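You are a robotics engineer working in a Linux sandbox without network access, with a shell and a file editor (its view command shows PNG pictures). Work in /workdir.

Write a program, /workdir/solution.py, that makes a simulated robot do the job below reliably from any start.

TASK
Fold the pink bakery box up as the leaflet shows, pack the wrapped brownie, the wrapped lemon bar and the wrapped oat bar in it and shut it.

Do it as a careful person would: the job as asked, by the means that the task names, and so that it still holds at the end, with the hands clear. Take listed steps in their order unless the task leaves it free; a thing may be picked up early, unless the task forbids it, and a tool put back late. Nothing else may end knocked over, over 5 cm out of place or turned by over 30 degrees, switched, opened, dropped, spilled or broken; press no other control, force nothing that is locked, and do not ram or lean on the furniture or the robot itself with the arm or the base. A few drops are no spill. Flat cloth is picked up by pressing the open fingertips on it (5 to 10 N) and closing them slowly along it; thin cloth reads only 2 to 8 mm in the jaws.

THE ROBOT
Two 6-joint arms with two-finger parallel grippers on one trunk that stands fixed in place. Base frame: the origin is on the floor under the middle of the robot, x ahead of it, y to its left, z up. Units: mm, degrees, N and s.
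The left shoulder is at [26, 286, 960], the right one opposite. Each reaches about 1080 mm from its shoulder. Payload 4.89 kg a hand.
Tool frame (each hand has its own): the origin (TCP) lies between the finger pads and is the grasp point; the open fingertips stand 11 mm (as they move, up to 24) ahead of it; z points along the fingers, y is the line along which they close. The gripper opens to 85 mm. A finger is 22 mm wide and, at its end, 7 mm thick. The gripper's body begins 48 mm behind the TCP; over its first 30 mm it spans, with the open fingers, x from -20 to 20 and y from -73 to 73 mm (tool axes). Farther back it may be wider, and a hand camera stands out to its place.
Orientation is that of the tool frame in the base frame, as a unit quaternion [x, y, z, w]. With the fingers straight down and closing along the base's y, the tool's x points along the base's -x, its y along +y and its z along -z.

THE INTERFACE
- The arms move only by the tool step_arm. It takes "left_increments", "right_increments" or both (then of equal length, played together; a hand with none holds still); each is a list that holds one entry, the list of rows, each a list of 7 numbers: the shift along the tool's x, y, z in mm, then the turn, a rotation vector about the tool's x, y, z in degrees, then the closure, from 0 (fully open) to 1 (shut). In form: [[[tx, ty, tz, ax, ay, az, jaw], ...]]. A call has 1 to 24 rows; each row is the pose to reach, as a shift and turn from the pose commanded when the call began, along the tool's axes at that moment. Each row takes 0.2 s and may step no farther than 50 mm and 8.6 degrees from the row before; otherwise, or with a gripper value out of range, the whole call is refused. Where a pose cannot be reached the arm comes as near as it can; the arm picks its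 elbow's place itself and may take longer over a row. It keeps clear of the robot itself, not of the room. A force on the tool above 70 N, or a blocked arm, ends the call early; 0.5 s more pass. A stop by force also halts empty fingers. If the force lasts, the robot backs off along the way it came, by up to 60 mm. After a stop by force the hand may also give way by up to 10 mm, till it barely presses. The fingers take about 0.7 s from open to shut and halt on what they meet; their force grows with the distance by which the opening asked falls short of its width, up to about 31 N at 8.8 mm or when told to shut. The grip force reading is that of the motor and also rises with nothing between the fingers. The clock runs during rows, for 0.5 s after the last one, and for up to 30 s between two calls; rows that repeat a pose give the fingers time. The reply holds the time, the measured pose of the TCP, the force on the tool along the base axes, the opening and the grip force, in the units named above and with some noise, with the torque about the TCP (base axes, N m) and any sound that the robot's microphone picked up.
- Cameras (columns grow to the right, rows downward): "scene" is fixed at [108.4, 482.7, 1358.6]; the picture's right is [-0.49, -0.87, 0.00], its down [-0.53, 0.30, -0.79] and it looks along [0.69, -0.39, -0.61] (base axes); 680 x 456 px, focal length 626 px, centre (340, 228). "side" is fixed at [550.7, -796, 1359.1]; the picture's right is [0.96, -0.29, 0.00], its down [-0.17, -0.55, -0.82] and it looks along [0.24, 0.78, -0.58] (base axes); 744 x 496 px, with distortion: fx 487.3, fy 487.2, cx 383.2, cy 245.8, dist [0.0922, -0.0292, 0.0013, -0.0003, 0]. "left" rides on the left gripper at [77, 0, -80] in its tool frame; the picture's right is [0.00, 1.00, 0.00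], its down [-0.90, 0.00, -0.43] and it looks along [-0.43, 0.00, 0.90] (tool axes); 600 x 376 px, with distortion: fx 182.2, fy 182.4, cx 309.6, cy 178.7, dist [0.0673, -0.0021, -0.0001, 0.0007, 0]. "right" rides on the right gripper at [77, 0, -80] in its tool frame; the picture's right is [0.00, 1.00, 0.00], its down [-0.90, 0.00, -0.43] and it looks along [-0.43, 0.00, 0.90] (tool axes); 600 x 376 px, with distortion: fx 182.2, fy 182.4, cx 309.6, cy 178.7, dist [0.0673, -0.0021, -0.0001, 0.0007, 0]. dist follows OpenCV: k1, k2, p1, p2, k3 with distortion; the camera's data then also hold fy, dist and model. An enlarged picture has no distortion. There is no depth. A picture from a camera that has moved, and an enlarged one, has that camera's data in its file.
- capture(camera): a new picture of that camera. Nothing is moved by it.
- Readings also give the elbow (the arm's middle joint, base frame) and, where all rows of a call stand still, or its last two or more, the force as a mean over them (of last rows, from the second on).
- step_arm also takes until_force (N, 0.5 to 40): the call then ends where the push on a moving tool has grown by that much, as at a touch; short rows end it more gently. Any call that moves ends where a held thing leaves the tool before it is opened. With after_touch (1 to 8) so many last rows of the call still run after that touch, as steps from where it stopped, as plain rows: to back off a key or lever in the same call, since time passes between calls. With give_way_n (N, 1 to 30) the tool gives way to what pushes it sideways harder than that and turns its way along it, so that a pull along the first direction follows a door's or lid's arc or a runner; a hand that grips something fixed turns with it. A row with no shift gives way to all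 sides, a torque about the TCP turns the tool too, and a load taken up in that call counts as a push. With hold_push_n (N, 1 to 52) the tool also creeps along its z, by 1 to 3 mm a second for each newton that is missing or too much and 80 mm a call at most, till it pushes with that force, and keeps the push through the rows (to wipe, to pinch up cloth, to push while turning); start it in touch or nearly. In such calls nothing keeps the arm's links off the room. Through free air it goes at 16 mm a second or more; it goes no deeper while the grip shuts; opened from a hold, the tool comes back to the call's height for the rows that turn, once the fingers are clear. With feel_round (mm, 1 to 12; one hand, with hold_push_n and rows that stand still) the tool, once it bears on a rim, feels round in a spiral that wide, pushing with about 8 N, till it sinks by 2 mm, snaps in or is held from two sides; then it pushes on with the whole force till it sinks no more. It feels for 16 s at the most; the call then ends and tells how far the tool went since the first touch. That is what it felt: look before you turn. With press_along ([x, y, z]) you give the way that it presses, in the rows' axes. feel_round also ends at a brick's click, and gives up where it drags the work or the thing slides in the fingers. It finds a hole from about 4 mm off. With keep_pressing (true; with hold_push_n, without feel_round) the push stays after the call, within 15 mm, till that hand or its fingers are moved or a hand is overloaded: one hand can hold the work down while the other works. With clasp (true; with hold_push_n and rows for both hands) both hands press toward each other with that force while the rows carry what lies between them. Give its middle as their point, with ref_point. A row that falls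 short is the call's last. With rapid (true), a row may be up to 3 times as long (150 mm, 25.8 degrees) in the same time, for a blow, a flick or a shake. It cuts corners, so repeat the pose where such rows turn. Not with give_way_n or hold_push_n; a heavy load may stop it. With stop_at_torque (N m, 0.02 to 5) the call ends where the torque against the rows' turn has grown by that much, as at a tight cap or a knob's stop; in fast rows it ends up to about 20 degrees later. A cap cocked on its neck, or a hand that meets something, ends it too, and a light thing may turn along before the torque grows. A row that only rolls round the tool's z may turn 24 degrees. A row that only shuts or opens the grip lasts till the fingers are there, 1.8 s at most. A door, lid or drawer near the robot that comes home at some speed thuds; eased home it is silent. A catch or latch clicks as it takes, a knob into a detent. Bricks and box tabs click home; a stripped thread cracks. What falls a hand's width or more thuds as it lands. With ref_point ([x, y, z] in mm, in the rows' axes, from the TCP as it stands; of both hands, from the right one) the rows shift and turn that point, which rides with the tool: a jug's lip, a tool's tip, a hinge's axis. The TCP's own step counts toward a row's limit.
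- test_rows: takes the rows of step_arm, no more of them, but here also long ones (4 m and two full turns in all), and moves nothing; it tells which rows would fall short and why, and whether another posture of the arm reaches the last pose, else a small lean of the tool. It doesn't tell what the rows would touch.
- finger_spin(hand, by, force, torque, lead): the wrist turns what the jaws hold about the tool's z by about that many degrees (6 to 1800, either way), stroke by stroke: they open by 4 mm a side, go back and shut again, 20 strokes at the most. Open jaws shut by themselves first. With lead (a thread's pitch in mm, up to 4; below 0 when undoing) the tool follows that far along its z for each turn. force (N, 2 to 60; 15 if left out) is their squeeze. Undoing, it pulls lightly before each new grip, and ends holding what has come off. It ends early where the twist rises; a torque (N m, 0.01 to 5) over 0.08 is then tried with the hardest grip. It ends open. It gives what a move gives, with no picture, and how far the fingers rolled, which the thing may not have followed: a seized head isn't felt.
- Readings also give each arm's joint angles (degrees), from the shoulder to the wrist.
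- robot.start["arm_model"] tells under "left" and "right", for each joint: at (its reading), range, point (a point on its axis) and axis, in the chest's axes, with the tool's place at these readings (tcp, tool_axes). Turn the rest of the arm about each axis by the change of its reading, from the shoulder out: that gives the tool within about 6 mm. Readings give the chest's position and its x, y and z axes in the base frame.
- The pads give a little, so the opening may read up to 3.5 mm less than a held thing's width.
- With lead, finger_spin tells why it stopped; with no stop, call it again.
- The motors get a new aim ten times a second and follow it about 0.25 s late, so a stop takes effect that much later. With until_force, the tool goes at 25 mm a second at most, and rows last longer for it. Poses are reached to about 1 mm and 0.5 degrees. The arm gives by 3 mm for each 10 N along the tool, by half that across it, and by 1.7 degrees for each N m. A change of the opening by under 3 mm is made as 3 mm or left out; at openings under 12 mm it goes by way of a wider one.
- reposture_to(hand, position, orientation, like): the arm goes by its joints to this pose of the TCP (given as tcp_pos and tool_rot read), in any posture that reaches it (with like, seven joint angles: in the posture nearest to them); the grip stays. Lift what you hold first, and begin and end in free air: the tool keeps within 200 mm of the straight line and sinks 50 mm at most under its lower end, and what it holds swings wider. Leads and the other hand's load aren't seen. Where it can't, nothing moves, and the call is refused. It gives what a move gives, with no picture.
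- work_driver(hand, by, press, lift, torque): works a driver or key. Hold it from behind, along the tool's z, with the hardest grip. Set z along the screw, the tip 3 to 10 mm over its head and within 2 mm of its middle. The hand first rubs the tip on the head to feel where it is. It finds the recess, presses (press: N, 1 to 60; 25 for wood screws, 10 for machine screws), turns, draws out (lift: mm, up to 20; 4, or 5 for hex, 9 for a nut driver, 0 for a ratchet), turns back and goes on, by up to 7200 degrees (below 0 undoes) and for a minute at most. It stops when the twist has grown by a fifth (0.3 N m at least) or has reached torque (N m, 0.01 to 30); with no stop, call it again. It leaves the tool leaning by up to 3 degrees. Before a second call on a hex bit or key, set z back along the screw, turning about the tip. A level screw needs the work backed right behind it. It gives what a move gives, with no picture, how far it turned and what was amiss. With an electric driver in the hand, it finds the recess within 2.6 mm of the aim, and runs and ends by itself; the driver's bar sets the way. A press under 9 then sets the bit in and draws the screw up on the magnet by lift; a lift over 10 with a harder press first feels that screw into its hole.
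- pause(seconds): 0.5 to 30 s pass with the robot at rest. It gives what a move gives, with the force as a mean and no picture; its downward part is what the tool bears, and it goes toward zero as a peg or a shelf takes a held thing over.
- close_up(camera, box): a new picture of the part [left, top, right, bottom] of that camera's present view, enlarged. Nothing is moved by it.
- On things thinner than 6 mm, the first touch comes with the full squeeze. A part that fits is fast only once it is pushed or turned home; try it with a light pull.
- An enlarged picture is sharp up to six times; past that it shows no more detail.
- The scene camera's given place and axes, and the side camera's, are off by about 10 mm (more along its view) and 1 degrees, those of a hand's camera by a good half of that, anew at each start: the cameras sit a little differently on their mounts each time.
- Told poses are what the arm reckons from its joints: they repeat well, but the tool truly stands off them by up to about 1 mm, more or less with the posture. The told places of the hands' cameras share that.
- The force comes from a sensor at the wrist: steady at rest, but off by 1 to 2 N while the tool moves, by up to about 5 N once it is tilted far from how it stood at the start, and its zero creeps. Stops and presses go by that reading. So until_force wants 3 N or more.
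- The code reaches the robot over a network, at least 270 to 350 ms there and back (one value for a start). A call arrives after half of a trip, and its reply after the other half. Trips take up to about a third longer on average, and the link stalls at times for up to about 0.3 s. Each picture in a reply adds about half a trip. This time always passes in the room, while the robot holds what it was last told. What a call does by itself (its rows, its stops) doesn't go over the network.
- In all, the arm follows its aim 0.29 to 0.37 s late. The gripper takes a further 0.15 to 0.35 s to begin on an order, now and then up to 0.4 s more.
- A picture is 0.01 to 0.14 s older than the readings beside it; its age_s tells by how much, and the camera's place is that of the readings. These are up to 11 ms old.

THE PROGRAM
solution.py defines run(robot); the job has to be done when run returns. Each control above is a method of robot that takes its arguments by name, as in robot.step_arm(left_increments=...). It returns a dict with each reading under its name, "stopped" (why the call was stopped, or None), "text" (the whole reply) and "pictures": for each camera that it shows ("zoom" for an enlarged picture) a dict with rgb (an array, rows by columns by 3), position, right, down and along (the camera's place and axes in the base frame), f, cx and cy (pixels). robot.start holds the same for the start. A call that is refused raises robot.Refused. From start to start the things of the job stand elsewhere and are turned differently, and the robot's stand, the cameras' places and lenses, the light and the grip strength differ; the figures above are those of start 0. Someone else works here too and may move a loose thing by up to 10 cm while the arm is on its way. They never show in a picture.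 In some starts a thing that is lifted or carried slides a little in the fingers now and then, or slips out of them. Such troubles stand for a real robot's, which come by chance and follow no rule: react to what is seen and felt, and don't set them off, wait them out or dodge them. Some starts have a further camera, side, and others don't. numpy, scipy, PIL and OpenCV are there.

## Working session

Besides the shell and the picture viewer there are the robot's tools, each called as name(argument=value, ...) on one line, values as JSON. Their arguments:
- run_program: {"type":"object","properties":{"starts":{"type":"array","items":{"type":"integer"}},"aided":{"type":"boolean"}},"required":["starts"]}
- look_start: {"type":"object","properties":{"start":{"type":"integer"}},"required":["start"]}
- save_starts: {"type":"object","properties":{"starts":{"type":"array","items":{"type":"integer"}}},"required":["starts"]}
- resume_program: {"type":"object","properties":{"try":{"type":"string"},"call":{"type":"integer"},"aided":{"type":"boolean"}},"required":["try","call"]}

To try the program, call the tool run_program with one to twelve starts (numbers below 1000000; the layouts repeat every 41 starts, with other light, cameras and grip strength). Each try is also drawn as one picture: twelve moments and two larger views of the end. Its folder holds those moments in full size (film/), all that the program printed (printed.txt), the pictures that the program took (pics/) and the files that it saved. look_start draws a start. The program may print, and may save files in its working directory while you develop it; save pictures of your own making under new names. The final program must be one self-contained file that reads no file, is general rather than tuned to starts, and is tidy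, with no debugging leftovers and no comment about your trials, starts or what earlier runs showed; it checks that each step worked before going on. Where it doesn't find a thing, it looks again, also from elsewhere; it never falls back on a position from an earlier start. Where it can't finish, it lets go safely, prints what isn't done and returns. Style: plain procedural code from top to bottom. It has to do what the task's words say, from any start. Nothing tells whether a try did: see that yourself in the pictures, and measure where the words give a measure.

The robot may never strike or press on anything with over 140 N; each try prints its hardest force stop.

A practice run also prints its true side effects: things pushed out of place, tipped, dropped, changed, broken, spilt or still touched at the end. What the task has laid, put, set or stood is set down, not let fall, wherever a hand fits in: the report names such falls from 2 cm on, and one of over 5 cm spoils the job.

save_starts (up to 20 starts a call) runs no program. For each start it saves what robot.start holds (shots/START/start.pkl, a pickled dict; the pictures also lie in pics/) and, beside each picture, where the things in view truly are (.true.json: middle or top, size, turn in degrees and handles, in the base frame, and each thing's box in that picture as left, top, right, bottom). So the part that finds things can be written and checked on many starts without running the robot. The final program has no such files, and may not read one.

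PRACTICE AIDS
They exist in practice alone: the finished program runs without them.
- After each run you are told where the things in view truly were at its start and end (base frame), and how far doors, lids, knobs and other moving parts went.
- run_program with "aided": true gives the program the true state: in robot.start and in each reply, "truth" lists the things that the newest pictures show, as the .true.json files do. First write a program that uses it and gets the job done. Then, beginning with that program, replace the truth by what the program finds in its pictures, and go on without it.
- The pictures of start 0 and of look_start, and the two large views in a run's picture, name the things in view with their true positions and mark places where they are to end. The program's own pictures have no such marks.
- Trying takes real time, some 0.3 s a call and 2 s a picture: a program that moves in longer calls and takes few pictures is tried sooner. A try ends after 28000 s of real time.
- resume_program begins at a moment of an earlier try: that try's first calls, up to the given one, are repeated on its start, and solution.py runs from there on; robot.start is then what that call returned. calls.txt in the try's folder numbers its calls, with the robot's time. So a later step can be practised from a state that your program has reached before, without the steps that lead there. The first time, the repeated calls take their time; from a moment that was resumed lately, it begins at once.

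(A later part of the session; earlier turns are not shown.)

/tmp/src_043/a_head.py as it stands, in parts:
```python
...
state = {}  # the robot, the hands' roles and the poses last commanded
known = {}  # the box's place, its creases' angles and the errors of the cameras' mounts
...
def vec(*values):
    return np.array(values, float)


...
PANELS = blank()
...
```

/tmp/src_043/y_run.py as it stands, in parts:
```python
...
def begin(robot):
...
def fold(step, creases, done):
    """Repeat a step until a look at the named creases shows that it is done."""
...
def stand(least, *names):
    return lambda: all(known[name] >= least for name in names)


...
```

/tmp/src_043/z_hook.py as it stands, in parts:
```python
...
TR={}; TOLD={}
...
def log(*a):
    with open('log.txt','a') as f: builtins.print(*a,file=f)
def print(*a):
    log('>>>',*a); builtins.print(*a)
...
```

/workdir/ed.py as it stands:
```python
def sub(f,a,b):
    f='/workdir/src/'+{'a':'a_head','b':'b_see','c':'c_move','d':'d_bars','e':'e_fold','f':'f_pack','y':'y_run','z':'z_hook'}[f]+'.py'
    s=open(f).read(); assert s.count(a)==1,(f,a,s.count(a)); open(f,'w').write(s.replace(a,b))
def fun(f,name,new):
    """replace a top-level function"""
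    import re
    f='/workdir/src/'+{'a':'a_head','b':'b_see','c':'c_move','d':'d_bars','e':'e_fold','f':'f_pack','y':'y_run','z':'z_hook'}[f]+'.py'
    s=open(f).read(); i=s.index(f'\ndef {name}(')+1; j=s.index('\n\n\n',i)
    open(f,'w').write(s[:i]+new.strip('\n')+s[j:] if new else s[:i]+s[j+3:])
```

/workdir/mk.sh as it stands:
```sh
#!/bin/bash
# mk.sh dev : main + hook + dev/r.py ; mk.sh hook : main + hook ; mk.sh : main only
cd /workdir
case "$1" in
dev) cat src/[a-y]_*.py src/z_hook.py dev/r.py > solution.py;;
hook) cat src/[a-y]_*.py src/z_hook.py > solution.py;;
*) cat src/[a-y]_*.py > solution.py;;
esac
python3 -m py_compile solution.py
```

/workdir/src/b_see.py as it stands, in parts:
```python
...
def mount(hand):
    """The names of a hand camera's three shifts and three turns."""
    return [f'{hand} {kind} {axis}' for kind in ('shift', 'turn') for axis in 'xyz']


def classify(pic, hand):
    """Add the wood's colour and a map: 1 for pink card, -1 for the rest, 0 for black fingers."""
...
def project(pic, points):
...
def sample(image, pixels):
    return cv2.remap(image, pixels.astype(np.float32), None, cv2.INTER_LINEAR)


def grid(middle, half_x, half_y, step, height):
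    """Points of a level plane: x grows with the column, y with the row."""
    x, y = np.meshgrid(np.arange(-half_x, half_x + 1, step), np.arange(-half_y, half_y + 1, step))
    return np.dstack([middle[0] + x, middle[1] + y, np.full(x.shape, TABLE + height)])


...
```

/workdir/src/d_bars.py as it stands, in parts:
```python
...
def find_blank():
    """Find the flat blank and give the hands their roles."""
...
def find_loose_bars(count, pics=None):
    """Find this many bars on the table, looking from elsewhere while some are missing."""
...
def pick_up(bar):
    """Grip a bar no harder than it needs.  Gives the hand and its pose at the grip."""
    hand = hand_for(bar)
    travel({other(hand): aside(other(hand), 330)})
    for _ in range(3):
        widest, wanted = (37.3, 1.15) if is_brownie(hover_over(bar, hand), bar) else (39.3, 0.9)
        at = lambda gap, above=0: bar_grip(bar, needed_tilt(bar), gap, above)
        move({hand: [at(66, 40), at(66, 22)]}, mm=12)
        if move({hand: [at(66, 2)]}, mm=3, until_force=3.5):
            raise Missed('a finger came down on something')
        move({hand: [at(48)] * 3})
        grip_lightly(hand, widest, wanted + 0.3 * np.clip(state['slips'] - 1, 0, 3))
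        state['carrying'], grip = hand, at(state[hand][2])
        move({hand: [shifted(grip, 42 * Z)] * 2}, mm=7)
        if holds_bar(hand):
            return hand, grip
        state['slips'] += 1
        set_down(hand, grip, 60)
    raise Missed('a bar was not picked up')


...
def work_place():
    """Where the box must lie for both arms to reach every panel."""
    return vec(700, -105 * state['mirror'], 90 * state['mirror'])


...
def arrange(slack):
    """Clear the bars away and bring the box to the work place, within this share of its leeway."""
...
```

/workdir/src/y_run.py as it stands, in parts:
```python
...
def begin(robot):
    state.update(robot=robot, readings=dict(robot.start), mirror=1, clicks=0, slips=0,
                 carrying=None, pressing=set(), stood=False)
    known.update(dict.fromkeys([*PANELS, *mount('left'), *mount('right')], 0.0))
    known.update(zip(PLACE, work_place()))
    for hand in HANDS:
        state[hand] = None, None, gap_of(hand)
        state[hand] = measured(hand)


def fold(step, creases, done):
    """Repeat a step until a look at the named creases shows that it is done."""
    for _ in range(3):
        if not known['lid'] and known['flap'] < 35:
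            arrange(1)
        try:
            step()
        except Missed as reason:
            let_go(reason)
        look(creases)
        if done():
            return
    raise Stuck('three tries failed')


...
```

run_program(starts=[62,78], aided=true)

```text
start 62: the program ran to its end; ended at 192 s after 73 calls; force stops 0; side effects: none; picture: runs/045_start62/film.png
truly, at the start (base frame, mm): pink bakery box middle [730.0, -130.0, 741.0], turned 31.0 degrees; wrapped brownie middle [641.0, -402.0, 749.0], turned 135.0 degrees; pink bakery box inside top [729.0, -128.0, 743.0], turned 31.0 degrees; wrapped lemon bar middle [946.0, -366.0, 749.0], turned -29.0 degrees; wrapped oat bar middle [668.0, 384.0, 749.0], turned -138.0 degrees; pink bakery box lid flap middle [564.0, 150.0, 741.0], turned to 0.0 degrees (shut 90.0, open 0.0); pink bakery box lid middle [617.0, 61.0, 741.0], turned to -0.0 degrees (shut 90.0, open 0.0); pink bakery box right lid wing middle [708.0, 119.0, 741.0], turned to 0.0 degrees (shut 90.0, open 0.0); pink bakery box left lid wing middle [522.0, 9.0, 741.0], turned to 0.0 degrees (shut 90.0, open 0.0); pink bakery box back wall middle [672.0, -32.0, 741.0], turned to -0.0 degrees (shut 90.0, open 0.0); pink bakery box left front ear middle [686.0, -287.0, 741.0], turned to -0.0 degrees (shut 90.0, open 0.0); pink bakery box right back ear middle [774.0, 27.0, 741.0], turned to 0.0 degrees (shut 90.0, open 0.0); pink bakery box left back ear middle [571.0, -93.0, 741.0], turned to 0.0 degrees (shut 90.0, open 0.0); pink bakery box inner wall middle [818.0, -278.0, 741.0], turned to -0.0 degrees (shut 90.0, open 0.0); pink bakery box left side middle [628.0, -190.0, 741.0], turned to 0.0 degrees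 (shut 90.0, open 0.0); pink bakery box wall top middle [803.0, -253.0, 741.0], turned to -0.0 degrees (shut 90.0, open 0.0)
truly, at the end (base frame, mm): pink bakery box middle [697.0, -111.0, 742.0], turned 2.0 degrees; wrapped brownie middle [641.0, -402.0, 749.0], turned 135.0 degrees; pink bakery box inside top [697.0, -110.0, 743.0], turned 2.0 degrees; wrapped lemon bar middle [946.0, -366.0, 749.0], turned -29.0 degrees; wrapped oat bar middle [668.0, 384.0, 749.0], turned -138.0 degrees; pink bakery box right side middle [790.0, -109.0, 768.0], turned to 86.9 degrees (shut 90.0, open 0.0); pink bakery box right back ear middle [793.0, 3.0, 768.0], turned to -12.7 degrees (shut 90.0, open 0.0); pink bakery box back wall middle [694.0, 2.0, 742.0], turned to 0.0 degrees (shut 90.0, open 0.0); pink bakery box lid flap middle [688.0, 213.0, 741.0], turned to 0.0 degrees (shut 90.0, open 0.0); pink bakery box right front ear middle [799.0, -220.0, 768.0], turned to -12.7 degrees (shut 90.0, open 0.0); pink bakery box left side middle [579.0, -115.0, 742.0], turned to 0.0 degrees (shut 90.0, open 0.0); pink bakery box left back ear middle [576.0, -2.0, 742.0], turned to 0.0 degrees (shut 90.0, open 0.0); pink bakery box front wall middle [700.0, -224.0, 742.0], turned to 0.0 degrees (shut 90.0, open 0.0); pink bakery box lid middle [691.0, 110.0, 742.0], turned to -0.0 degrees (shut 90.0, open 0.0); pink bakery box wall top middle [701.0, -254.0, 742.0], turned to -0.0 degrees (shut 90.0, open 0.0); pink bakery box right lid wing middle [798.0, 116.0, 742.0], turned to 0.0 degrees (shut 90.0, open 0.0)
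truly, parts that move: pink bakery box lid flap turns from 90 (shut) to 0 (open) degrees: 0 at the start, 0 to 0 on the way, 0 at the end; pink bakery box lid turns from 90 (shut) to 0 (open) degrees: -0 at the start, -0 to -0 on the way, -0 at the end; pink bakery box right lid wing turns from 90 (shut) to 0 (open) degrees: 0 at the start, 0 to 0 on the way, 0 at the end; pink bakery box left lid wing turns from 90 (shut) to 0 (open) degrees: 0 at the start, 0 to 0.1 on the way, 0 at the end; pink bakery box back wall turns from 90 (shut) to 0 (open) degrees: -0 at the start, -0 to -0 on the way, 0 at the end; pink bakery box left front ear turns from 90 (shut) to 0 (open) degrees: -0 at the start, -0 to -0 on the way, 0 at the end; pink bakery box right back ear turns from 90 (shut) to 0 (open) degrees: 0 at the start, -27.6 to 0 on the way, -12.7 at the end; pink bakery box left back ear turns from 90 (shut) to 0 (open) degrees: 0 at the start, 0 to 0 on the way, 0 at the end

start 78: the program ran to its end; ended at 180 s after 65 calls; force stops 0; side effects: none; picture: runs/045_start78/film.png
truly, at the start (base frame, mm): pink bakery box middle [709.0, 116.0, 741.0], turned 148.0 degrees; wrapped brownie middle [825.0, -340.0, 749.0], turned -18.0 degrees; pink bakery box inside top [708.0, 115.0, 743.0], turned 148.0 degrees; wrapped lemon bar middle [689.0, -460.0, 749.0], turned 49.0 degrees; wrapped oat bar middle [713.0, 408.0, 749.0], turned -156.0 degrees; pink bakery box right front ear middle [668.0, 274.0, 741.0], turned to -0.0 degrees (shut 90.0, open 0.0); pink bakery box right side middle [609.0, 178.0, 741.0], turned to 0.0 degrees (shut 90.0, open 0.0); pink bakery box front wall middle [769.0, 213.0, 741.0], turned to -0.0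 degrees (shut 90.0, open 0.0); pink bakery box wall top middle [785.0, 238.0, 741.0], turned to -0.0 degrees (shut 90.0, open 0.0); pink bakery box inner wall middle [800.0, 263.0, 741.0], turned to -0.0 degrees (shut 90.0, open 0.0); pink bakery box lid flap middle [539.0, -160.0, 741.0], turned to 0.0 degrees (shut 90.0, open 0.0); pink bakery box right back ear middle [550.0, 83.0, 741.0], turned to 0.0 degrees (shut 90.0, open 0.0); pink bakery box left lid wing middle [683.0, -131.0, 741.0], turned to 0.0 degrees (shut 90.0, open 0.0); pink bakery box back wall middle [650.0, 20.0, 741.0], turned to -0.0 degrees (shut 90.0, open 0.0); pink bakery box left front ear middle [869.0, 150.0, 741.0], turned to -0.0 degrees (shut 90.0, open 0.0); pink bakery box left side middle [810.0, 54.0, 741.0], turned to -0.0 degrees (shut 90.0, open 0.0)
truly, at the end (base frame, mm): pink bakery box middle [693.0, 110.0, 742.0], turned 177.0 degrees; wrapped brownie middle [825.0, -340.0, 749.0], turned -18.0 degrees; pink bakery box inside top [693.0, 109.0, 743.0], turned 177.0 degrees; wrapped lemon bar middle [689.0, -460.0, 749.0], turned 49.0 degrees; wrapped oat bar middle [713.0, 408.0, 749.0], turned -156.0 degrees; pink bakery box left side middle [786.0, 106.0, 768.0], turned to 86.5 degrees (shut 90.0, open 0.0); pink bakery box left back ear middle [787.0, -6.0, 768.0], turned to -11.4 degrees (shut 90.0, open 0.0); pink bakery box back wall middle [688.0, -3.0, 741.0], turned to -0.0 degrees (shut 90.0, open 0.0); pink bakery box lid flap middle [678.0, -214.0, 742.0], turned to 0.0 degrees (shut 90.0, open 0.0); pink bakery box left front ear middle [797.0, 218.0, 768.0], turned to -11.4 degrees (shut 90.0, open 0.0); pink bakery box right side middle [575.0, 116.0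, 742.0], turned to 0.0 degrees (shut 90.0, open 0.0); pink bakery box right back ear middle [570.0, 3.0, 742.0], turned to 0.0 degrees (shut 90.0, open 0.0); pink bakery box front wall middle [698.0, 223.0, 742.0], turned to 0.0 degrees (shut 90.0, open 0.0); pink bakery box lid middle [683.0, -111.0, 741.0], turned to 0.0 degrees (shut 90.0, open 0.0); pink bakery box left lid wing middle [790.0, -119.0, 742.0], turned to 0.0 degrees (shut 90.0, open 0.0); pink bakery box wall top middle [700.0, 253.0, 742.0], turned to -0.0 degrees (shut 90.0, open 0.0)
truly, parts that move: pink bakery box right front ear turns from 90 (shut) to 0 (open) degrees: -0 at the start, -0 to -0 on the way, 0 at the end; pink bakery box right side turns from 90 (shut) to 0 (open) degrees: 0 at the start, 0 to 0 on the way, 0 at the end; pink bakery box front wall turns from 90 (shut) to 0 (open) degrees: -0 at the start, -0 to -0 on the way, 0 at the end; pink bakery box wall top turns from 90 (shut) to 0 (open) degrees: -0 at the start, -0.1 to -0 on the way, -0 at the end; pink bakery box inner wall turns from 90 (shut) to 0 (open) degrees: -0 at the start, -0 to 0.1 on the way, 0 at the end; pink bakery box lid flap turns from 90 (shut) to 0 (open) degrees: 0 at the start, 0 to 0 on the way, 0 at the end; pink bakery box right back ear turns from 90 (shut) to 0 (open) degrees: 0 at the start, 0 to 0 on the way, 0 at the end; pink bakery box left lid wing turns from 90 (shut) to 0 (open) degrees: 0 at the start, 0 to 0 on the way, 0 at the end
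```

```bash
cd /workdir && for s in 62 78; do echo == $s; sed -n '/fold_sides/,$p' runs/045_start$s/log.txt | cut -c1-170; done; echo; echo == good; sed -n '/=== fold_sides/,/=== fold_ears/p' runs/043_start3/log.txt | cut -c1-170 | head -16
```

```text
== 62
=== fold_sides at call 24 t=56
[27 66s pin] L[19.9,30.6,7.8] F=[0.7,1.2,1.4] g=45.1/0.1  
[28 68s pin] L[20.7,30.2,6.5] F=[-4.0,4.3,35.2] g=48.6/8.0  
[30 75s pry] R[-130.0,-25.5,1.9] e=[0,0,4] F=[-2.5,0.9,1.8] g=45.5/1.1 stopped in row 8 (right hand): touch; the commanded pose now lies on the row's line, as fa 
[31 76s pry] R[-130.3,-24.8,2.3] F=[0.5,-0.2,2.0] g=45.1/0.0  
[32 78s pry] R[-129.8,-24.8,1.8] e=[-16,0,0] F=[-2.9,0.5,1.3] g=45.8/1.2 stopped in row 5 (right hand): touch; the commanded pose now lies on the row's line, as fa 
[33 80s pry] R[-123.4,-25.1,2.5] F=[-1.8,0.5,1.9] g=45.5/0.9  
[34 81s pry] R[-129.1,-25.3,8.1] F=[0.2,0.8,-0.4] g=45.1/0.0  
[35 83s pry] R[-129.4,-25.1,2.6] F=[-1.0,0.4,6.1] g=45.5/1.4  
[36 85s pry] R[-124.7,-24.9,2.6] e=[-11,0,2] F=[-0.2,0.7,3.4] g=45.5/0.4 stopped in row 7 (right hand): touch; the commanded pose now lies on the row's line, as fa 
[37 87s pry] R[-120.4,-24.8,2.1] F=[-5.2,-0.5,7.1] g=46.9/3.5  
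[38 89s pry] R[-131.1,-25.3,5.5] e=[-1,0,-3] F=[-0.5,0.3,-0.6] g=45.1/0.0  
[39 90s pry] R[-129.9,-24.5,2.2] e=[0,0,2] F=[-1.5,0.1,3.3] g=45.5/1.1  
[40 92s pry] R[-129.7,-24.6,2.0] e=[-16,0,2] F=[-3.1,0.3,2.6] g=45.8/1.9 stopped in row 5 (right hand): touch; the commanded pose now lies on the row's line, as fa 
[41 94s pry] R[-127.5,-25.0,1.7] e=[-4,0,0] F=[-14.3,0.0,8.2] g=49.3/7.9  
[43 102s pry] R[-118.1,-25.7,49.1] F=[-0.4,0.6,-0.3] g=45.5/0.1  
[44 103s push_up] R[-134.6,-25.1,52.4] F=[-0.1,0.1,-0.4] g=45.5/0.0  
[45 105s push_up] R[-127.9,-25.0,7.5] F=[-0.5,0.7,-0.3] g=45.5/0.0  
[47 113s push_up] R[-40.0,-25.1,22.8] F=[0.0,0.7,-0.3] g=25.5/0.0  
[48 124s pause] L[21.6,29.8,6.7] F=[-4.0,2.1,35.8] g=47.9/7.8 R[-40.0,-25.2,22.8] F=[0.0,0.1,-0.1] g=25.5/0.1  
[49 127s overfold] R[-92.7,-25.3,101.5] F=[0.0,0.4,-0.2] g=50.4/0.1  
[54 135s pin] L[-20.3,30.4,7.8] F=[0.9,0.3,2.2] g=45.1/0.2  
[55 138s pin] L[-19.4,29.7,6.7] F=[-3.4,0.7,34.5] g=48.3/7.4  
[58 145s pry] R[130.8,-25.6,1.9] e=[0,-1,4] F=[-1.3,0.1,1.3] g=45.5/0.1 stopped in row 8 (right hand): touch; the commanded pose now lies on the row's line, as fa 
[59 146s pry] R[130.5,-25.1,2.5] F=[-0.4,-1.5,2.3] g=45.5/0.4  
[60 149s pry] R[123.0,-24.9,2.4] e=[10,0,1] F=[2.0,0.0,0.8] g=45.8/1.2 stopped in row 10 (right hand): touch; the commanded pose now lies on the row's line, as f 
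[61 152s pry] R[121.0,-25.4,2.1] e=[4,0,0] F=[13.4,-1.0,0.3] g=48.6/6.7  
[63 159s pry] R[110.9,-25.1,50.1] F=[-0.3,-0.4,-0.7] g=45.5/0.2  RS=18
[64 160s push_up] R[134.3,-25.3,52.6] F=[-0.4,-0.9,0.0] g=45.5/0.0  
[65 162s push_up] R[128.4,-25.0,6.9] e=[-1,0,-2] F=[-0.8,0.0,0.1] g=45.5/0.0  
[67 170s push_up] R[43.7,-24.9,28.6] e=[3,0,6] F=[6.9,-0.4,8.9] g=27.3/3.9  RBE=-18 RS=143 RFE=-18
[68 181s pause] L[-19.5,29.4,7.0] F=[-3.7,1.0,35.0] g=47.6/7.4 R[42.4,-24.8,27.1] F=[5.0,0.7,8.2] g=26.9/2.1  RBE=-28 RS=146 RFE=-28
[69 184s overfold] R[91.5,-25.7,101.2] F=[-0.4,-0.3,-0.4] g=50.4/0.0  RBE=-13 RS=87 RFE=-13
snap fold_sides 
fit#[11] q=0.65 [695.6, -111.8, 91.5] err=[-1.4, -0.8, -0.5]   
fit#[11] q=0.89 [695.7, -111.7, 91.5] err=[-1.3, -0.7, -0.5] {'near side': -3, 'far side': 83}  
== 78
=== fold_sides at call 25 t=58
[28 68s pin] R[20.7,30.1,7.8] F=[-1.5,1.4,-0.5] g=44.8/0.0  
[29 70s pin] R[21.6,30.0,6.9] F=[-7.5,1.3,34.9] g=46.8/8.3  
[31 77s pry] L[-130.7,-25.9,1.3] e=[0,-1,3] F=[-1.8,0.2,-1.4] g=45.6/1.2 stopped in row 9 (left hand): touch; the commanded pose now lies on the row's line, as far 
[32 78s pry] L[-130.8,-25.7,1.3] F=[-3.6,-3.0,2.3] g=46.0/2.4  
[33 80s pry] L[-130.7,-25.6,1.2] e=[-17,-1,0] F=[-2.6,-2.5,0.0] g=45.6/2.1 stopped in row 5 (left hand): touch; the commanded pose now lies on the row's line, as far 
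[34 82s pry] L[-129.7,-25.6,0.8] e=[-5,0,0] F=[-14.7,-4.1,3.1] g=47.2/7.6  
[36 90s pry] L[-119.3,-24.4,50.4] F=[-0.5,-0.2,-0.7] g=45.2/0.1  
[37 91s push_up] L[-134.2,-24.6,54.0] F=[-0.2,-0.6,-0.6] g=45.2/0.1  
[38 92s push_up] L[-128.2,-24.7,9.3] F=[-0.2,0.2,0.3] g=45.2/0.1  
[40 101s push_up] L[-40.1,-24.6,23.7] F=[-0.5,0.0,-0.2] g=25.2/0.1  
[41 112s pause] L[-40.1,-24.6,23.8] F=[-0.7,-0.2,-0.5] g=25.2/0.0 R[22.1,29.9,6.9] F=[-5.6,2.4,34.7] g=46.8/7.7  
[42 115s overfold] L[-91.8,-24.5,102.9] F=[-0.0,-0.1,-0.5] g=50.4/0.1  
[47 124s pin] R[-20.0,29.7,8.8] F=[-1.3,1.8,-0.3] g=44.8/0.1  
[48 126s pin] R[-19.5,29.8,6.7] F=[-5.2,3.6,35.6] g=46.8/8.3  
[50 132s pry] L[130.2,-23.8,2.5] e=[0,1,5] F=[0.9,-0.2,1.6] g=45.6/0.1 stopped in row 9 (left hand): touch; the commanded pose now lies on the row's line, as far 
[51 133s pry] L[130.6,-24.6,2.7] F=[-0.5,0.4,0.8] g=45.2/0.0  
[52 136s pry] L[122.4,-25.4,2.5] e=[9,0,1] F=[3.6,-0.8,0.8] g=45.6/1.3 stopped in row 12 (left hand): touch; the commanded pose now lies on the row's line, as fa 
[53 138s pry] L[121.3,-25.7,3.6] e=[5,-1,1] F=[15.0,-1.3,-0.4] g=46.8/7.1  LS=1
[55 146s pry] L[110.6,-25.3,51.0] F=[0.3,-0.6,-0.6] g=45.2/0.1  LS=18
[56 148s push_up] L[134.7,-24.6,52.8] F=[0.6,-0.0,-0.6] g=45.2/0.1  
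[57 149s push_up] L[128.6,-24.8,8.5] F=[1.0,-0.3,-0.6] g=45.2/0.1  
[59 158s push_up] L[43.8,-25.1,29.3] e=[3,0,6] F=[6.7,0.6,9.2] g=26.0/2.9  LBE=-17 LS=143 LFE=-17
[60 168s pause] L[42.6,-25.0,27.8] F=[5.7,0.9,7.4] g=26.0/2.4 R[-19.5,29.4,6.7] F=[-5.0,2.2,35.2] g=46.8/8.5  LBE=-26 LS=145 LFE=-26
[61 172s overfold] L[91.6,-24.7,102.2] F=[0.2,-0.5,-1.3] g=50.4/0.1  LBE=-11 LS=86 LFE=-11
snap fold_sides 
fit#[11] q=0.64 [692.4, 109.6, -92.6] err=[-0.6, -0.4, 0.4]   
fit#[11] q=0.84 [692.2, 109.6, -92.5] err=[-0.8, -0.4, 0.5] {'near side': -3, 'far side': 82}  

== good
=== fold_sides at call 46 t=100
[49 110s pin] L[21.5,30.7,8.1] F=[1.4,0.1,3.0] g=45.4/0.0  
[50 113s pin] L[22.5,30.7,7.0] F=[-3.4,1.4,34.6] g=46.4/7.8  
[52 120s pry] R[-129.8,-25.1,-0.5] F=[0.5,-0.0,1.2] g=45.7/0.3 stopped in row 9 (right hand): touch; the commanded pose now 
[53 121s pry] R[-130.3,-25.0,-0.3] F=[1.2,0.3,1.8] g=45.7/0.7  
[54 124s pry] R[-121.8,-25.5,-0.4] e=[-8,0,1] F=[-2.9,-0.8,1.6] g=45.7/0.7 stopped in row 11 (right hand): touch; the commanded pose no 
[55 128s pry] R[-119.6,-25.4,1.2] e=[-4,0,2] F=[-15.3,-5.1,8.9] g=38.9/15.4  LS=2
[57 130s pry] R[-130.2,-24.9,8.4] F=[-0.3,0.1,0.0] g=44.6/0.1  LS=0
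[58 132s pry] R[-130.5,-24.9,-0.3] F=[-1.4,0.2,3.3] g=44.6/0.7  
[59 136s pry] R[-117.5,-25.1,-1.1] e=[-4,0,1] F=[-3.0,-0.3,2.4] g=45.7/0.8 stopped in row 15 (right hand): touch; the commanded pose no 
[60 138s pry] R[-116.0,-25.5,-1.1] e=[-4,0,-1] F=[-13.8,-0.6,2.7] g=46.1/7.3  
[63 148s pry] R[-105.0,-25.3,49.6] F=[-0.1,0.0,-1.7] g=43.9/0.2  LS=19
[64 149s get_behind] R[-134.7,-25.2,55.6] F=[0.7,-0.3,-1.1] g=43.9/0.0  
[65 151s get_behind] R[-128.6,-24.9,9.8] F=[-0.3,-0.4,-0.4] g=43.9/0.0  
[67 160s overfold] R[-40.0,-25.7,24.2] F=[-0.1,-0.6,-0.4] g=24.1/0.1  
[68 170s pause] L[25.0,30.7,7.2] F=[1.6,2.7,33.9] g=46.4/10.1 R[-39.7,-25.5,24.7] F=[-0.2,-0.3,-0.5] g=24.1/0.0  
```

```bash
cd /workdir && cat > /tmp/edge.py <<'EOF'
import sys,glob,json,numpy as np,cv2,re
sys.path.insert(0,'/workdir')
from PIL import Image
ns={}
exec(''.join(open(f).read() for f in sorted(glob.glob('/workdir/src/[a-y]_*.py'))),ns)
globals().update({k:v for k,v in ns.items() if not k.startswith('__')})
known.update(dict.fromkeys([*PANELS,*mount('left'),*mount('right')],0.0))
def load(f,hand):
    j=json.load(open(f[:-4]+'.json')); p={k:(np.array(v) if isinstance(v,list) else v) for k,v in j.items()}
    p['rgb']=np.array(Image.open(f).convert('RGB')); return classify(p,hand)
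res={}
for d in sorted(glob.glob('/workdir/runs/0[2-4]*_start*')):
    s=int(d.split('start')[1]); o=[]
    for f,hand,sg in ((d+'/pics/002_left.png','left',1),(d+'/pics/003_right.png','right',-1)):
        try: p=load(f,hand)
        except Exception as e: continue
        if abs(p['position'][2]-1130)>80: continue
        for y in (sg*330,sg*450):
            pl=grid((540,y),120,30,1,0); c=sample(p['smooth'],project(p,pl)); sh=np.log((c+8)/(p['wood']+8))
            w=np.median(sh[...,2]-sh[...,0],axis=0); ok=np.median(c[...,0],axis=0)>0
            g=np.convolve(w,[-1,-1,0,1,1],'same'); g[~ok]=0; g[:3]=0; g[-3:]=0
            g[:np.argmax(ok)+3]=0
            o.append(int(420+np.argmax(g)))
    if o: res[s]=o
for s in sorted(res,key=lambda s:np.median(res[s])): print(s,s%41,res[s])
EOF
python3 /tmp/edge.py; sed -n '/=== fold_sides/,/=== fold_ears/p' runs/043_start3/log.txt | cut -c1-170 | tail -n +17 | head -20
```

```text
0 0 [523, 522, 539, 540]
59 18 [528, 528, 534, 534]
20 20 [538, 537, 531, 530]
40 40 [538, 537, 531, 530]
78 37 [531, 529, 539, 540]
56 15 [538, 538, 533, 533]
13 13 [537, 538, 535, 535]
23 23 [541, 540, 532, 532]
5 5 [535, 534, 538, 538]
6 6 [541, 542, 534, 533]
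60 19 [533, 533, 543, 544]
66 25 [533, 533, 543, 543]
8 8 [538, 537, 539, 539]
62 21 [540, 540, 539, 539]
11 11 [544, 544, 539, 539]
31 31 [537, 537, 549, 549]
4 4 [580, 579, 579, 578]
29 29 [581, 581, 581, 580]
73 32 [583, 582, 581, 581]
24 24 [580, 580, 586, 586]
1 1 [588, 589, 581, 582]
3 3 [584, 584, 586, 586]
9 9 [583, 583, 587, 588]
51 10 [586, 585, 585, 585]
58 17 [590, 590, 579, 580]
16 16 [593, 594, 582, 580]
35 35 [582, 581, 597, 597]
2 2 [589, 590, 590, 589]
14 14 [588, 588, 591, 591]
12 12 [590, 592, 591, 589]
7 7 [637, 637, 631, 638]
[69 173s overfold] R[-91.8,-25.2,102.9] F=[0.0,0.0,-1.1] g=50.4/0.2  
[74 182s pin] L[-19.5,29.9,8.3] F=[2.2,-0.1,2.2] g=43.9/0.2  
[75 184s pin] L[-19.1,29.8,7.4] F=[-2.3,2.2,34.2] g=45.7/7.7  
[78 192s pry] R[129.7,-24.9,2.5] e=[-1,0,5] F=[-1.2,0.2,1.9] g=45.4/0.1 stopped in row 9 (right hand): touch; the commanded pose now 
[79 193s pry] R[131.3,-25.5,2.1] F=[-0.7,-0.5,3.5] g=45.7/0.0  
[80 195s pry] R[126.3,-25.6,2.1] e=[13,-1,0] F=[1.9,0.1,0.6] g=45.7/1.3 stopped in row 8 (right hand): touch; the commanded pose now 
[81 197s pry] R[124.4,-26.1,3.5] e=[4,-1,1] F=[14.6,0.5,0.3] g=47.2/7.4  RS=1
[83 205s pry] R[114.8,-25.1,51.0] F=[-0.5,0.1,-0.5] g=45.4/0.0  RS=15
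[84 206s get_behind] R[134.2,-25.3,53.6] F=[-0.5,0.2,0.2] g=45.4/0.1  
[85 208s get_behind] R[128.4,-24.6,8.2] F=[-0.4,0.6,-0.3] g=45.4/0.0  
[87 216s overfold] R[44.4,-24.9,29.3] e=[3,0,6] F=[8.0,0.4,9.3] g=25.9/4.2  RBE=-22 RS=145 RFE=-22
[88 227s pause] L[-19.3,29.4,7.4] F=[-2.2,0.7,34.3] g=45.7/7.0 R[43.5,-25.0,28.2] F=[6.0,-0.2,7.7] g=25.9/3.3  RBE=-28 RS=147 RFE=-28
[89 230s overfold] R[92.0,-24.6,102.3] F=[-0.2,0.3,-0.5] g=50.0/0.1  RBE=-13 RS=87 RFE=-13
snap fold_sides 
fit#[15] q=0.65 [707.5, -107.1, 90.0] err=[-0.5, -0.1, -0.0]   
fit#[15] q=0.83 [708.1, -107.1, 90.0] err=[0.1, -0.1, 0.0] {'near side': 22, 'far side': 84}  
=== fold_sides at call 94 t=238
[97 248s pin] L[20.9,30.0,8.9] F=[1.8,-0.5,2.1] g=43.9/0.0  
[98 250s pin] L[21.5,29.8,7.6] F=[-3.1,1.9,35.7] g=45.7/7.7  
[101 256s get_behind] R[-130.0,-25.1,10.0] F=[-0.8,0.4,-0.3] g=45.4/0.1  
```

```bash
cd /workdir && cat > /tmp/e.py <<'EOF'
from ed import *
sub('d',"return vec(700, -105 * state['mirror'], 90 * state['mirror'])","return vec(state['depth'], -105 * state['mirror'], 90 * state['mirror'])")
sub('y',"""carrying=None, pressing=set(), stood=False)""","""carrying=None, pressing=set(), stood=False, depth=700)""")
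sub('y',"""    for _ in range(3):
        if not known['lid'] and known['flap'] < 35:
""","""    for attempt in range(5):
        if attempt and any(known[name] < 13 for name in creases if name.startswith('near')):
            # The prying finger may have caught on the table's own edge: move away from that.
            state['depth'] = 720 if known['x'] < 703 else 686
            arrange(0.25)
        elif not known['lid'] and known['flap'] < 35:
""")
sub('y',"three tries failed","five tries failed")
EOF
PYTHONPATH=/workdir python3 /tmp/e.py; cat > dev/r.py <<'EOF'

def run(robot):
    begin(robot); state['w']=40
    find_loose_bars(3, find_blank())
    b=TR['pink bakery box']['centre']
    wings_test = abs(b[0]-773)<2 or abs(b[0]-789)<2
    if wings_test:
        state['depth']=721; arrange(0.15)
    else: arrange(0.5)
    sides, wings = ['near side', 'far side'], ['near wing', 'far wing']
    ears = [name for name in PANELS if name.endswith('ear')]
    fold(fold_sides, sides, stand(72, *sides))
    if wings_test:
        fold(fold_ears, [], stand(60, *ears))
        fold(fold_front, ['front wall'],lambda: state['clicks'] >= 2 and known['front wall'] >= 80)
        fold(stand_back_wall, ['back wall', 'flap'],lambda: state['stood'])
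        fold(fold_wings, ['back wall', *wings], stand(75, *wings))
EOF
./mk.sh dev; grep -n "depth" src/*.py
```

```text
src/d_bars.py:216:    return vec(state['depth'], -105 * state['mirror'], 90 * state['mirror'])
src/y_run.py:5:                 carrying=None, pressing=set(), stood=False, depth=700)
src/y_run.py:18:            state['depth'] = 720 if known['x'] < 703 else 686
```

run_program(starts=[62,78,51,58], aided=true)

```text
start 62: the program ran to its end; ended at 187 s after 69 calls; force stops 0; side effects: none; picture: runs/046_start62/film.png
truly, at the start (base frame, mm): pink bakery box middle [730.0, -130.0, 741.0], turned 31.0 degrees; wrapped brownie middle [641.0, -402.0, 749.0], turned 135.0 degrees; pink bakery box inside top [729.0, -128.0, 743.0], turned 31.0 degrees; wrapped lemon bar middle [946.0, -366.0, 749.0], turned -29.0 degrees; wrapped oat bar middle [668.0, 384.0, 749.0], turned -138.0 degrees; pink bakery box lid flap middle [564.0, 150.0, 741.0], turned to 0.0 degrees (shut 90.0, open 0.0); pink bakery box lid middle [617.0, 61.0, 741.0], turned to -0.0 degrees (shut 90.0, open 0.0); pink bakery box right lid wing middle [708.0, 119.0, 741.0], turned to 0.0 degrees (shut 90.0, open 0.0); pink bakery box left lid wing middle [522.0, 9.0, 741.0], turned to 0.0 degrees (shut 90.0, open 0.0); pink bakery box back wall middle [672.0, -32.0, 741.0], turned to -0.0 degrees (shut 90.0, open 0.0); pink bakery box left front ear middle [686.0, -287.0, 741.0], turned to -0.0 degrees (shut 90.0, open 0.0); pink bakery box right back ear middle [774.0, 27.0, 741.0], turned to 0.0 degrees (shut 90.0, open 0.0); pink bakery box left back ear middle [571.0, -93.0, 741.0], turned to 0.0 degrees (shut 90.0, open 0.0); pink bakery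 box inner wall middle [818.0, -278.0, 741.0], turned to -0.0 degrees (shut 90.0, open 0.0); pink bakery box left side middle [628.0, -190.0, 741.0], turned to 0.0 degrees (shut 90.0, open 0.0); pink bakery box wall top middle [803.0, -253.0, 741.0], turned to -0.0 degrees (shut 90.0, open 0.0)
truly, at the end (base frame, mm): pink bakery box middle [698.0, -110.0, 742.0], turned 2.0 degrees; wrapped brownie middle [641.0, -402.0, 749.0], turned 135.0 degrees; pink bakery box inside top [698.0, -108.0, 743.0], turned 2.0 degrees; wrapped lemon bar middle [946.0, -366.0, 749.0], turned -29.0 degrees; wrapped oat bar middle [668.0, 384.0, 749.0], turned -138.0 degrees; pink bakery box right side middle [791.0, -106.0, 768.0], turned to 87.2 degrees (shut 90.0, open 0.0); pink bakery box right back ear middle [793.0, 6.0, 768.0], turned to -13.2 degrees (shut 90.0, open 0.0); pink bakery box left side middle [605.0, -114.0, 768.0], turned to 86.3 degrees (shut 90.0, open 0.0); pink bakery box back wall middle [694.0, 3.0, 741.0], turned to -0.0 degrees (shut 90.0, open 0.0); pink bakery box left back ear middle [595.0, -2.0, 768.0], turned to -11.0 degrees (shut 90.0, open 0.0); pink bakery box lid flap middle [686.0, 214.0, 742.0], turned to 0.0 degrees (shut 90.0, open 0.0); pink bakery box right front ear middle [802.0, -218.0, 768.0], turned to -13.2 degrees (shut 90.0, open 0.0); pink bakery box left front ear middle [604.0, -226.0, 768.0], turned to -11.1 degrees (shut 90.0, open 0.0); pink bakery box front wall middle [703.0, -223.0, 742.0], turned to 0.0 degrees (shut 90.0, open 0.0); pink bakery box lid middle [690.0, 111.0, 741.0], turned to 0.0 degrees (shut 90.0, open 0.0); pink bakery box wall top middle [704.0, -253.0, 742.0], turned to -0.0 degrees (shut 90.0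, open 0.0)
truly, parts that move: pink bakery box lid flap turns from 90 (shut) to 0 (open) degrees: 0 at the start, 0 to 0 on the way, 0 at the end; pink bakery box lid turns from 90 (shut) to 0 (open) degrees: -0 at the start, -0 to -0 on the way, 0 at the end; pink bakery box right lid wing turns from 90 (shut) to 0 (open) degrees: 0 at the start, 0 to 0 on the way, 0 at the end; pink bakery box left lid wing turns from 90 (shut) to 0 (open) degrees: 0 at the start, 0 to 0.1 on the way, 0.1 at the end; pink bakery box back wall turns from 90 (shut) to 0 (open) degrees: -0 at the start, -0 to -0 on the way, -0 at the end; pink bakery box left front ear turns from 90 (shut) to 0 (open) degrees: -0 at the start, -24.9 to -0 on the way, -11.1 at the end; pink bakery box right back ear turns from 90 (shut) to 0 (open) degrees: 0 at the start, -27.9 to 0 on the way, -13.2 at the end; pink bakery box left back ear turns from 90 (shut) to 0 (open) degrees: 0 at the start, -24.9 to 0 on the way, -11 at the end

start 78: the program ran to its end; ended at 268 s after 95 calls; force stops 0; side effects: none; picture: runs/046_start78/film.png
truly, at the start (base frame, mm): pink bakery box middle [709.0, 116.0, 741.0], turned 148.0 degrees; wrapped brownie middle [825.0, -340.0, 749.0], turned -18.0 degrees; pink bakery box inside top [708.0, 115.0, 743.0], turned 148.0 degrees; wrapped lemon bar middle [689.0, -460.0, 749.0], turned 49.0 degrees; wrapped oat bar middle [713.0, 408.0, 749.0], turned -156.0 degrees; pink bakery box right front ear middle [668.0, 274.0, 741.0], turned to -0.0 degrees (shut 90.0, open 0.0); pink bakery box right side middle [609.0, 178.0, 741.0], turned to 0.0 degrees (shut 90.0, open 0.0); pink bakery box front wall middle [769.0, 213.0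, 741.0], turned to -0.0 degrees (shut 90.0, open 0.0); pink bakery box wall top middle [785.0, 238.0, 741.0], turned to -0.0 degrees (shut 90.0, open 0.0); pink bakery box inner wall middle [800.0, 263.0, 741.0], turned to -0.0 degrees (shut 90.0, open 0.0); pink bakery box lid flap middle [539.0, -160.0, 741.0], turned to 0.0 degrees (shut 90.0, open 0.0); pink bakery box right back ear middle [550.0, 83.0, 741.0], turned to 0.0 degrees (shut 90.0, open 0.0); pink bakery box left lid wing middle [683.0, -131.0, 741.0], turned to 0.0 degrees (shut 90.0, open 0.0); pink bakery box back wall middle [650.0, 20.0, 741.0], turned to -0.0 degrees (shut 90.0, open 0.0); pink bakery box left front ear middle [869.0, 150.0, 741.0], turned to -0.0 degrees (shut 90.0, open 0.0); pink bakery box left side middle [810.0, 54.0, 741.0], turned to -0.0 degrees (shut 90.0, open 0.0)
truly, at the end (base frame, mm): pink bakery box middle [730.0, 105.0, 742.0], turned 180.0 degrees; wrapped brownie middle [825.0, -340.0, 749.0], turned -18.0 degrees; pink bakery box inside top [730.0, 104.0, 743.0], turned 180.0 degrees; wrapped lemon bar middle [689.0, -460.0, 749.0], turned 49.0 degrees; wrapped oat bar middle [713.0, 408.0, 749.0], turned -156.0 degrees; pink bakery box left side middle [823.0, 105.0, 768.0], turned to 87.0 degrees (shut 90.0, open 0.0); pink bakery box left back ear middle [829.0, -7.0, 768.0], turned to -13.2 degrees (shut 90.0, open 0.0); pink bakery box right side middle [636.0, 106.0, 768.0], turned to 85.1 degrees (shut 90.0, open 0.0); pink bakery box right back ear middle [632.0, -7.0, 768.0], turned to -7.7 degrees (shut 90.0, open 0.0); pink bakery box back wall middle [730.0, -8.0, 742.0], turned to -0.0 degrees (shut 90.0, open 0.0); pink bakery box lid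 flap middle [730.0, -219.0, 741.0], turned to 0.0 degrees (shut 90.0, open 0.0); pink bakery box left front ear middle [830.0, 217.0, 768.0], turned to -13.2 degrees (shut 90.0, open 0.0); pink bakery box right front ear middle [633.0, 218.0, 768.0], turned to -7.7 degrees (shut 90.0, open 0.0); pink bakery box front wall middle [730.0, 219.0, 742.0], turned to 0.0 degrees (shut 90.0, open 0.0); pink bakery box lid middle [730.0, -116.0, 741.0], turned to -0.0 degrees (shut 90.0, open 0.0); pink bakery box wall top middle [730.0, 249.0, 742.0], turned to -0.0 degrees (shut 90.0, open 0.0)
truly, parts that move: pink bakery box right front ear turns from 90 (shut) to 0 (open) degrees: -0 at the start, -19.7 to -0 on the way, -7.7 at the end; pink bakery box right side turns from 90 (shut) to 0 (open) degrees: 0 at the start, 0 to 143.3 on the way, 85.1 at the end; pink bakery box front wall turns from 90 (shut) to 0 (open) degrees: -0 at the start, -0 to -0 on the way, 0 at the end; pink bakery box wall top turns from 90 (shut) to 0 (open) degrees: -0 at the start, -0 to -0 on the way, -0 at the end; pink bakery box inner wall turns from 90 (shut) to 0 (open) degrees: -0 at the start, -0 to -0 on the way, 0 at the end; pink bakery box lid flap turns from 90 (shut) to 0 (open) degrees: 0 at the start, 0 to 0 on the way, 0 at the end; pink bakery box right back ear turns from 90 (shut) to 0 (open) degrees: 0 at the start, -19.7 to 0 on the way, -7.7 at the end; pink bakery box left lid wing turns from 90 (shut) to 0 (open) degrees: 0 at the start, 0 to 0 on the way, 0 at the end

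start 51: the program ran to its end; ended at 756 s after 271 calls; force stops 0; side effects: none; picture: runs/046_start51/film.png
truly, at the start (base frame, mm): pink bakery box middle [773.0, -70.0, 741.0], turned 25.0 degrees; wrapped brownie middle [739.0, -384.0, 749.0], turned -125.0 degrees; pink bakery box inside top [772.0, -68.0, 743.0], turned 25.0 degrees; wrapped lemon bar middle [944.0, -369.0, 749.0], turned -60.0 degrees; wrapped oat bar middle [737.0, 347.0, 749.0], turned 26.0 degrees; pink bakery box left lid wing middle [580.0, 87.0, 741.0], turned to 0.0 degrees (shut 90.0, open 0.0); pink bakery box lid middle [679.0, 130.0, 741.0], turned to -0.0 degrees (shut 90.0, open 0.0); pink bakery box left back ear middle [618.0, -19.0, 741.0], turned to 0.0 degrees (shut 90.0, open 0.0); pink bakery box lid flap middle [635.0, 224.0, 741.0], turned to 0.0 degrees (shut 90.0, open 0.0); pink bakery box left front ear middle [714.0, -222.0, 741.0], turned to -0.0 degrees (shut 90.0, open 0.0); pink bakery box back wall middle [725.0, 32.0, 741.0], turned to -0.0 degrees (shut 90.0, open 0.0); pink bakery box right lid wing middle [775.0, 179.0, 741.0], turned to 0.0 degrees (shut 90.0, open 0.0); pink bakery box left side middle [666.0, -120.0, 741.0], turned to 0.0 degrees (shut 90.0, open 0.0); pink bakery box right back ear middle [832.0, 82.0, 741.0], turned to 0.0 degrees (shut 90.0, open 0.0); pink bakery box inner wall middle [847.0, -226.0, 741.0], turned to -0.0 degrees (shut 90.0, open 0.0); pink bakery box wall top middle [834.0, -200.0, 741.0], turned to -0.0 degrees (shut 90.0, open 0.0)
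truly, at the end (base frame, mm): pink bakery box middle [683.0, -105.0, 741.0], turned 0.0 degrees; wrapped brownie middle [740.0, -410.0, 749.0], turned -124.0 degrees; pink bakery box inside top [683.0, -103.0, 743.0], turned 0.0 degrees; wrapped lemon bar middle [944.0, -369.0, 749.0], turned -60.0 degrees; wrapped oat bar middle [737.0, 347.0, 749.0], turned 26.0 degrees; pink bakery box right back ear middle [745.0, -18.0, 768.0], turned to 83.5 degrees (shut 90.0, open 0.0); pink bakery box wall top middle [683.0, -188.0, 794.0], turned to 94.7 degrees (shut 90.0, open 0.0); pink bakery box right side middle [775.0, -105.0, 768.0], turned to 89.8 degrees (shut 90.0, open 0.0); pink bakery box left back ear middle [620.0, -19.0, 768.0], turned to 84.3 degrees (shut 90.0, open 0.0); pink bakery box left side middle [591.0, -105.0, 768.0], turned to 89.8 degrees (shut 90.0, open 0.0); pink bakery box lid flap middle [682.0, 217.0, 752.0], turned to 27.9 degrees (shut 90.0, open 0.0); pink bakery box inner wall middle [683.0, -185.0, 768.0], turned to 84.5 degrees (shut 90.0, open 0.0); pink bakery box back wall middle [683.0, 8.0, 742.0], turned to 0.6 degrees (shut 90.0, open 0.0); pink bakery box front wall middle [683.0, -192.0, 768.0], turned to 89.5 degrees (shut 90.0, open 0.0); pink bakery box right front ear middle [746.0, -188.0, 768.0], turned to 89.6 degrees (shut 90.0, open 0.0); pink bakery box left front ear middle [621.0, -188.0, 768.0], turned to 89.6 degrees (shut 90.0, open 0.0)
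truly, parts that move: pink bakery box left lid wing turns from 90 (shut) to 0 (open) degrees: 0 at the start, 0 to 156.6 on the way, 93.3 at the end; pink bakery box lid turns from 90 (shut) to 0 (open) degrees: -0 at the start, -1.6 to 0.3 on the way, -0.7 at the end; pink bakery box left back ear turns from 90 (shut) to 0 (open) degrees: 0 at the start, -21.9 to 145.9 on the way, 84.3 at the end; pink bakery box lid flap turns from 90 (shut) to 0 (open) degrees: 0 at the start, 0 to 54.2 on the way, 27.9 at the end; pink bakery box left front ear turns from 90 (shut) to 0 (open) degrees: -0 at the start, -22 to 145.2 on the way, 89.6 at the end; pink bakery box back wall turns from 90 (shut) to 0 (open) degrees: -0 at the start, -0.8 to 83 on the way, 0.6 at the end; pink bakery box right lid wing turns from 90 (shut) to 0 (open) degrees: 0 at the start, 0 to 159.3 on the way, 94.9 at the end; pink bakery box left side turns from 90 (shut) to 0 (open) degrees: 0 at the start, 0 to 144.1 on the way, 89.8 at the end

start 58: the program ran to its end; ended at 697 s after 254 calls; force stops 0; side effects: none; picture: runs/046_start58/film.png
truly, at the start (base frame, mm): pink bakery box middle [789.0, -154.0, 741.0], turned -20.0 degrees; wrapped brownie middle [739.0, -523.0, 749.0], turned -2.0 degrees; pink bakery box inside top [790.0, -152.0, 743.0], turned -20.0 degrees; wrapped lemon bar middle [939.0, -396.0, 749.0], turned -82.0 degrees; wrapped oat bar middle [774.0, 294.0, 749.0], turned 85.0 degrees; pink bakery box left lid wing middle [767.0, 94.0, 741.0], turned to 0.0 degrees (shut 90.0, open 0.0); pink bakery box left back ear middle [718.0, -7.0, 741.0], turned to 0.0 degrees (shut 90.0, open 0.0); pink bakery box left side middle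 [679.0, -113.0, 741.0], turned to 0.0 degrees (shut 90.0, open 0.0); pink bakery box lid middle [867.0, 54.0, 741.0], turned to 0.0 degrees (shut 90.0, open 0.0); pink bakery box back wall middle [829.0, -48.0, 741.0], turned to -0.0 degrees (shut 90.0, open 0.0); pink bakery box inner wall middle [729.0, -316.0, 741.0], turned to -0.0 degrees (shut 90.0, open 0.0); pink bakery box lid flap middle [903.0, 151.0, 741.0], turned to 0.0 degrees (shut 90.0, open 0.0); pink bakery box left front ear middle [640.0, -218.0, 741.0], turned to -0.0 degrees (shut 90.0, open 0.0); pink bakery box wall top middle [740.0, -288.0, 741.0], turned to -0.0 degrees (shut 90.0, open 0.0); pink bakery box front wall middle [750.0, -260.0, 741.0], turned to -0.0 degrees (shut 90.0, open 0.0)
truly, at the end (base frame, mm): pink bakery box middle [734.0, -108.0, 741.0], turned -2.0 degrees; wrapped brownie middle [739.0, -523.0, 749.0], turned -2.0 degrees; pink bakery box inside top [734.0, -106.0, 743.0], turned -2.0 degrees; wrapped lemon bar middle [939.0, -396.0, 749.0], turned -82.0 degrees; wrapped oat bar middle [776.0, 346.0, 749.0], turned 85.0 degrees; pink bakery box right back ear middle [799.0, -23.0, 768.0], turned to 82.9 degrees (shut 90.0, open 0.0); pink bakery box wall top middle [731.0, -192.0, 794.0], turned to 93.1 degrees (shut 90.0, open 0.0); pink bakery box right side middle [825.0, -111.0, 768.0], turned to 89.6 degrees (shut 90.0, open 0.0); pink bakery box left back ear middle [674.0, -20.0, 768.0], turned to 84.7 degrees (shut 90.0, open 0.0); pink bakery box lid flap middle [743.0, 209.0, 789.0], turned to 27.8 degrees (shut 90.0, open 0.0); pink bakery box left side middle [642.0, -105.0, 768.0], turned to 89.7 degrees (shut 90.0, open 0.0); pink bakery box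 back wall middle [737.0, 5.0, 746.0], turned to 9.6 degrees (shut 90.0, open 0.0); pink bakery box inner wall middle [731.0, -188.0, 768.0], turned to 86.1 degrees (shut 90.0, open 0.0); pink bakery box front wall middle [731.0, -195.0, 768.0], turned to 89.5 degrees (shut 90.0, open 0.0); pink bakery box right front ear middle [793.0, -193.0, 768.0], turned to 89.6 degrees (shut 90.0, open 0.0); pink bakery box left front ear middle [669.0, -190.0, 768.0], turned to 89.6 degrees (shut 90.0, open 0.0)
truly, parts that move: pink bakery box left lid wing turns from 90 (shut) to 0 (open) degrees: 0 at the start, 0 to 156.8 on the way, 93.3 at the end; pink bakery box left back ear turns from 90 (shut) to 0 (open) degrees: 0 at the start, -19.4 to 146.2 on the way, 84.7 at the end; pink bakery box left side turns from 90 (shut) to 0 (open) degrees: 0 at the start, 0 to 143.2 on the way, 89.7 at the end; pink bakery box lid turns from 90 (shut) to 0 (open) degrees: 0 at the start, -0.8 to 0.3 on the way, -0.7 at the end; pink bakery box back wall turns from 90 (shut) to 0 (open) degrees: -0 at the start, -1.7 to 83.3 on the way, 9.6 at the end; pink bakery box inner wall turns from 90 (shut) to 0 (open) degrees: -0 at the start, -0 to 121.9 on the way, 86.1 at the end; pink bakery box lid flap turns from 90 (shut) to 0 (open) degrees: 0 at the start, 0 to 54.3 on the way, 27.8 at the end; pink bakery box left front ear turns from 90 (shut) to 0 (open) degrees: -0 at the start, -19.5 to 144.3 on the way, 89.6 at the end
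```

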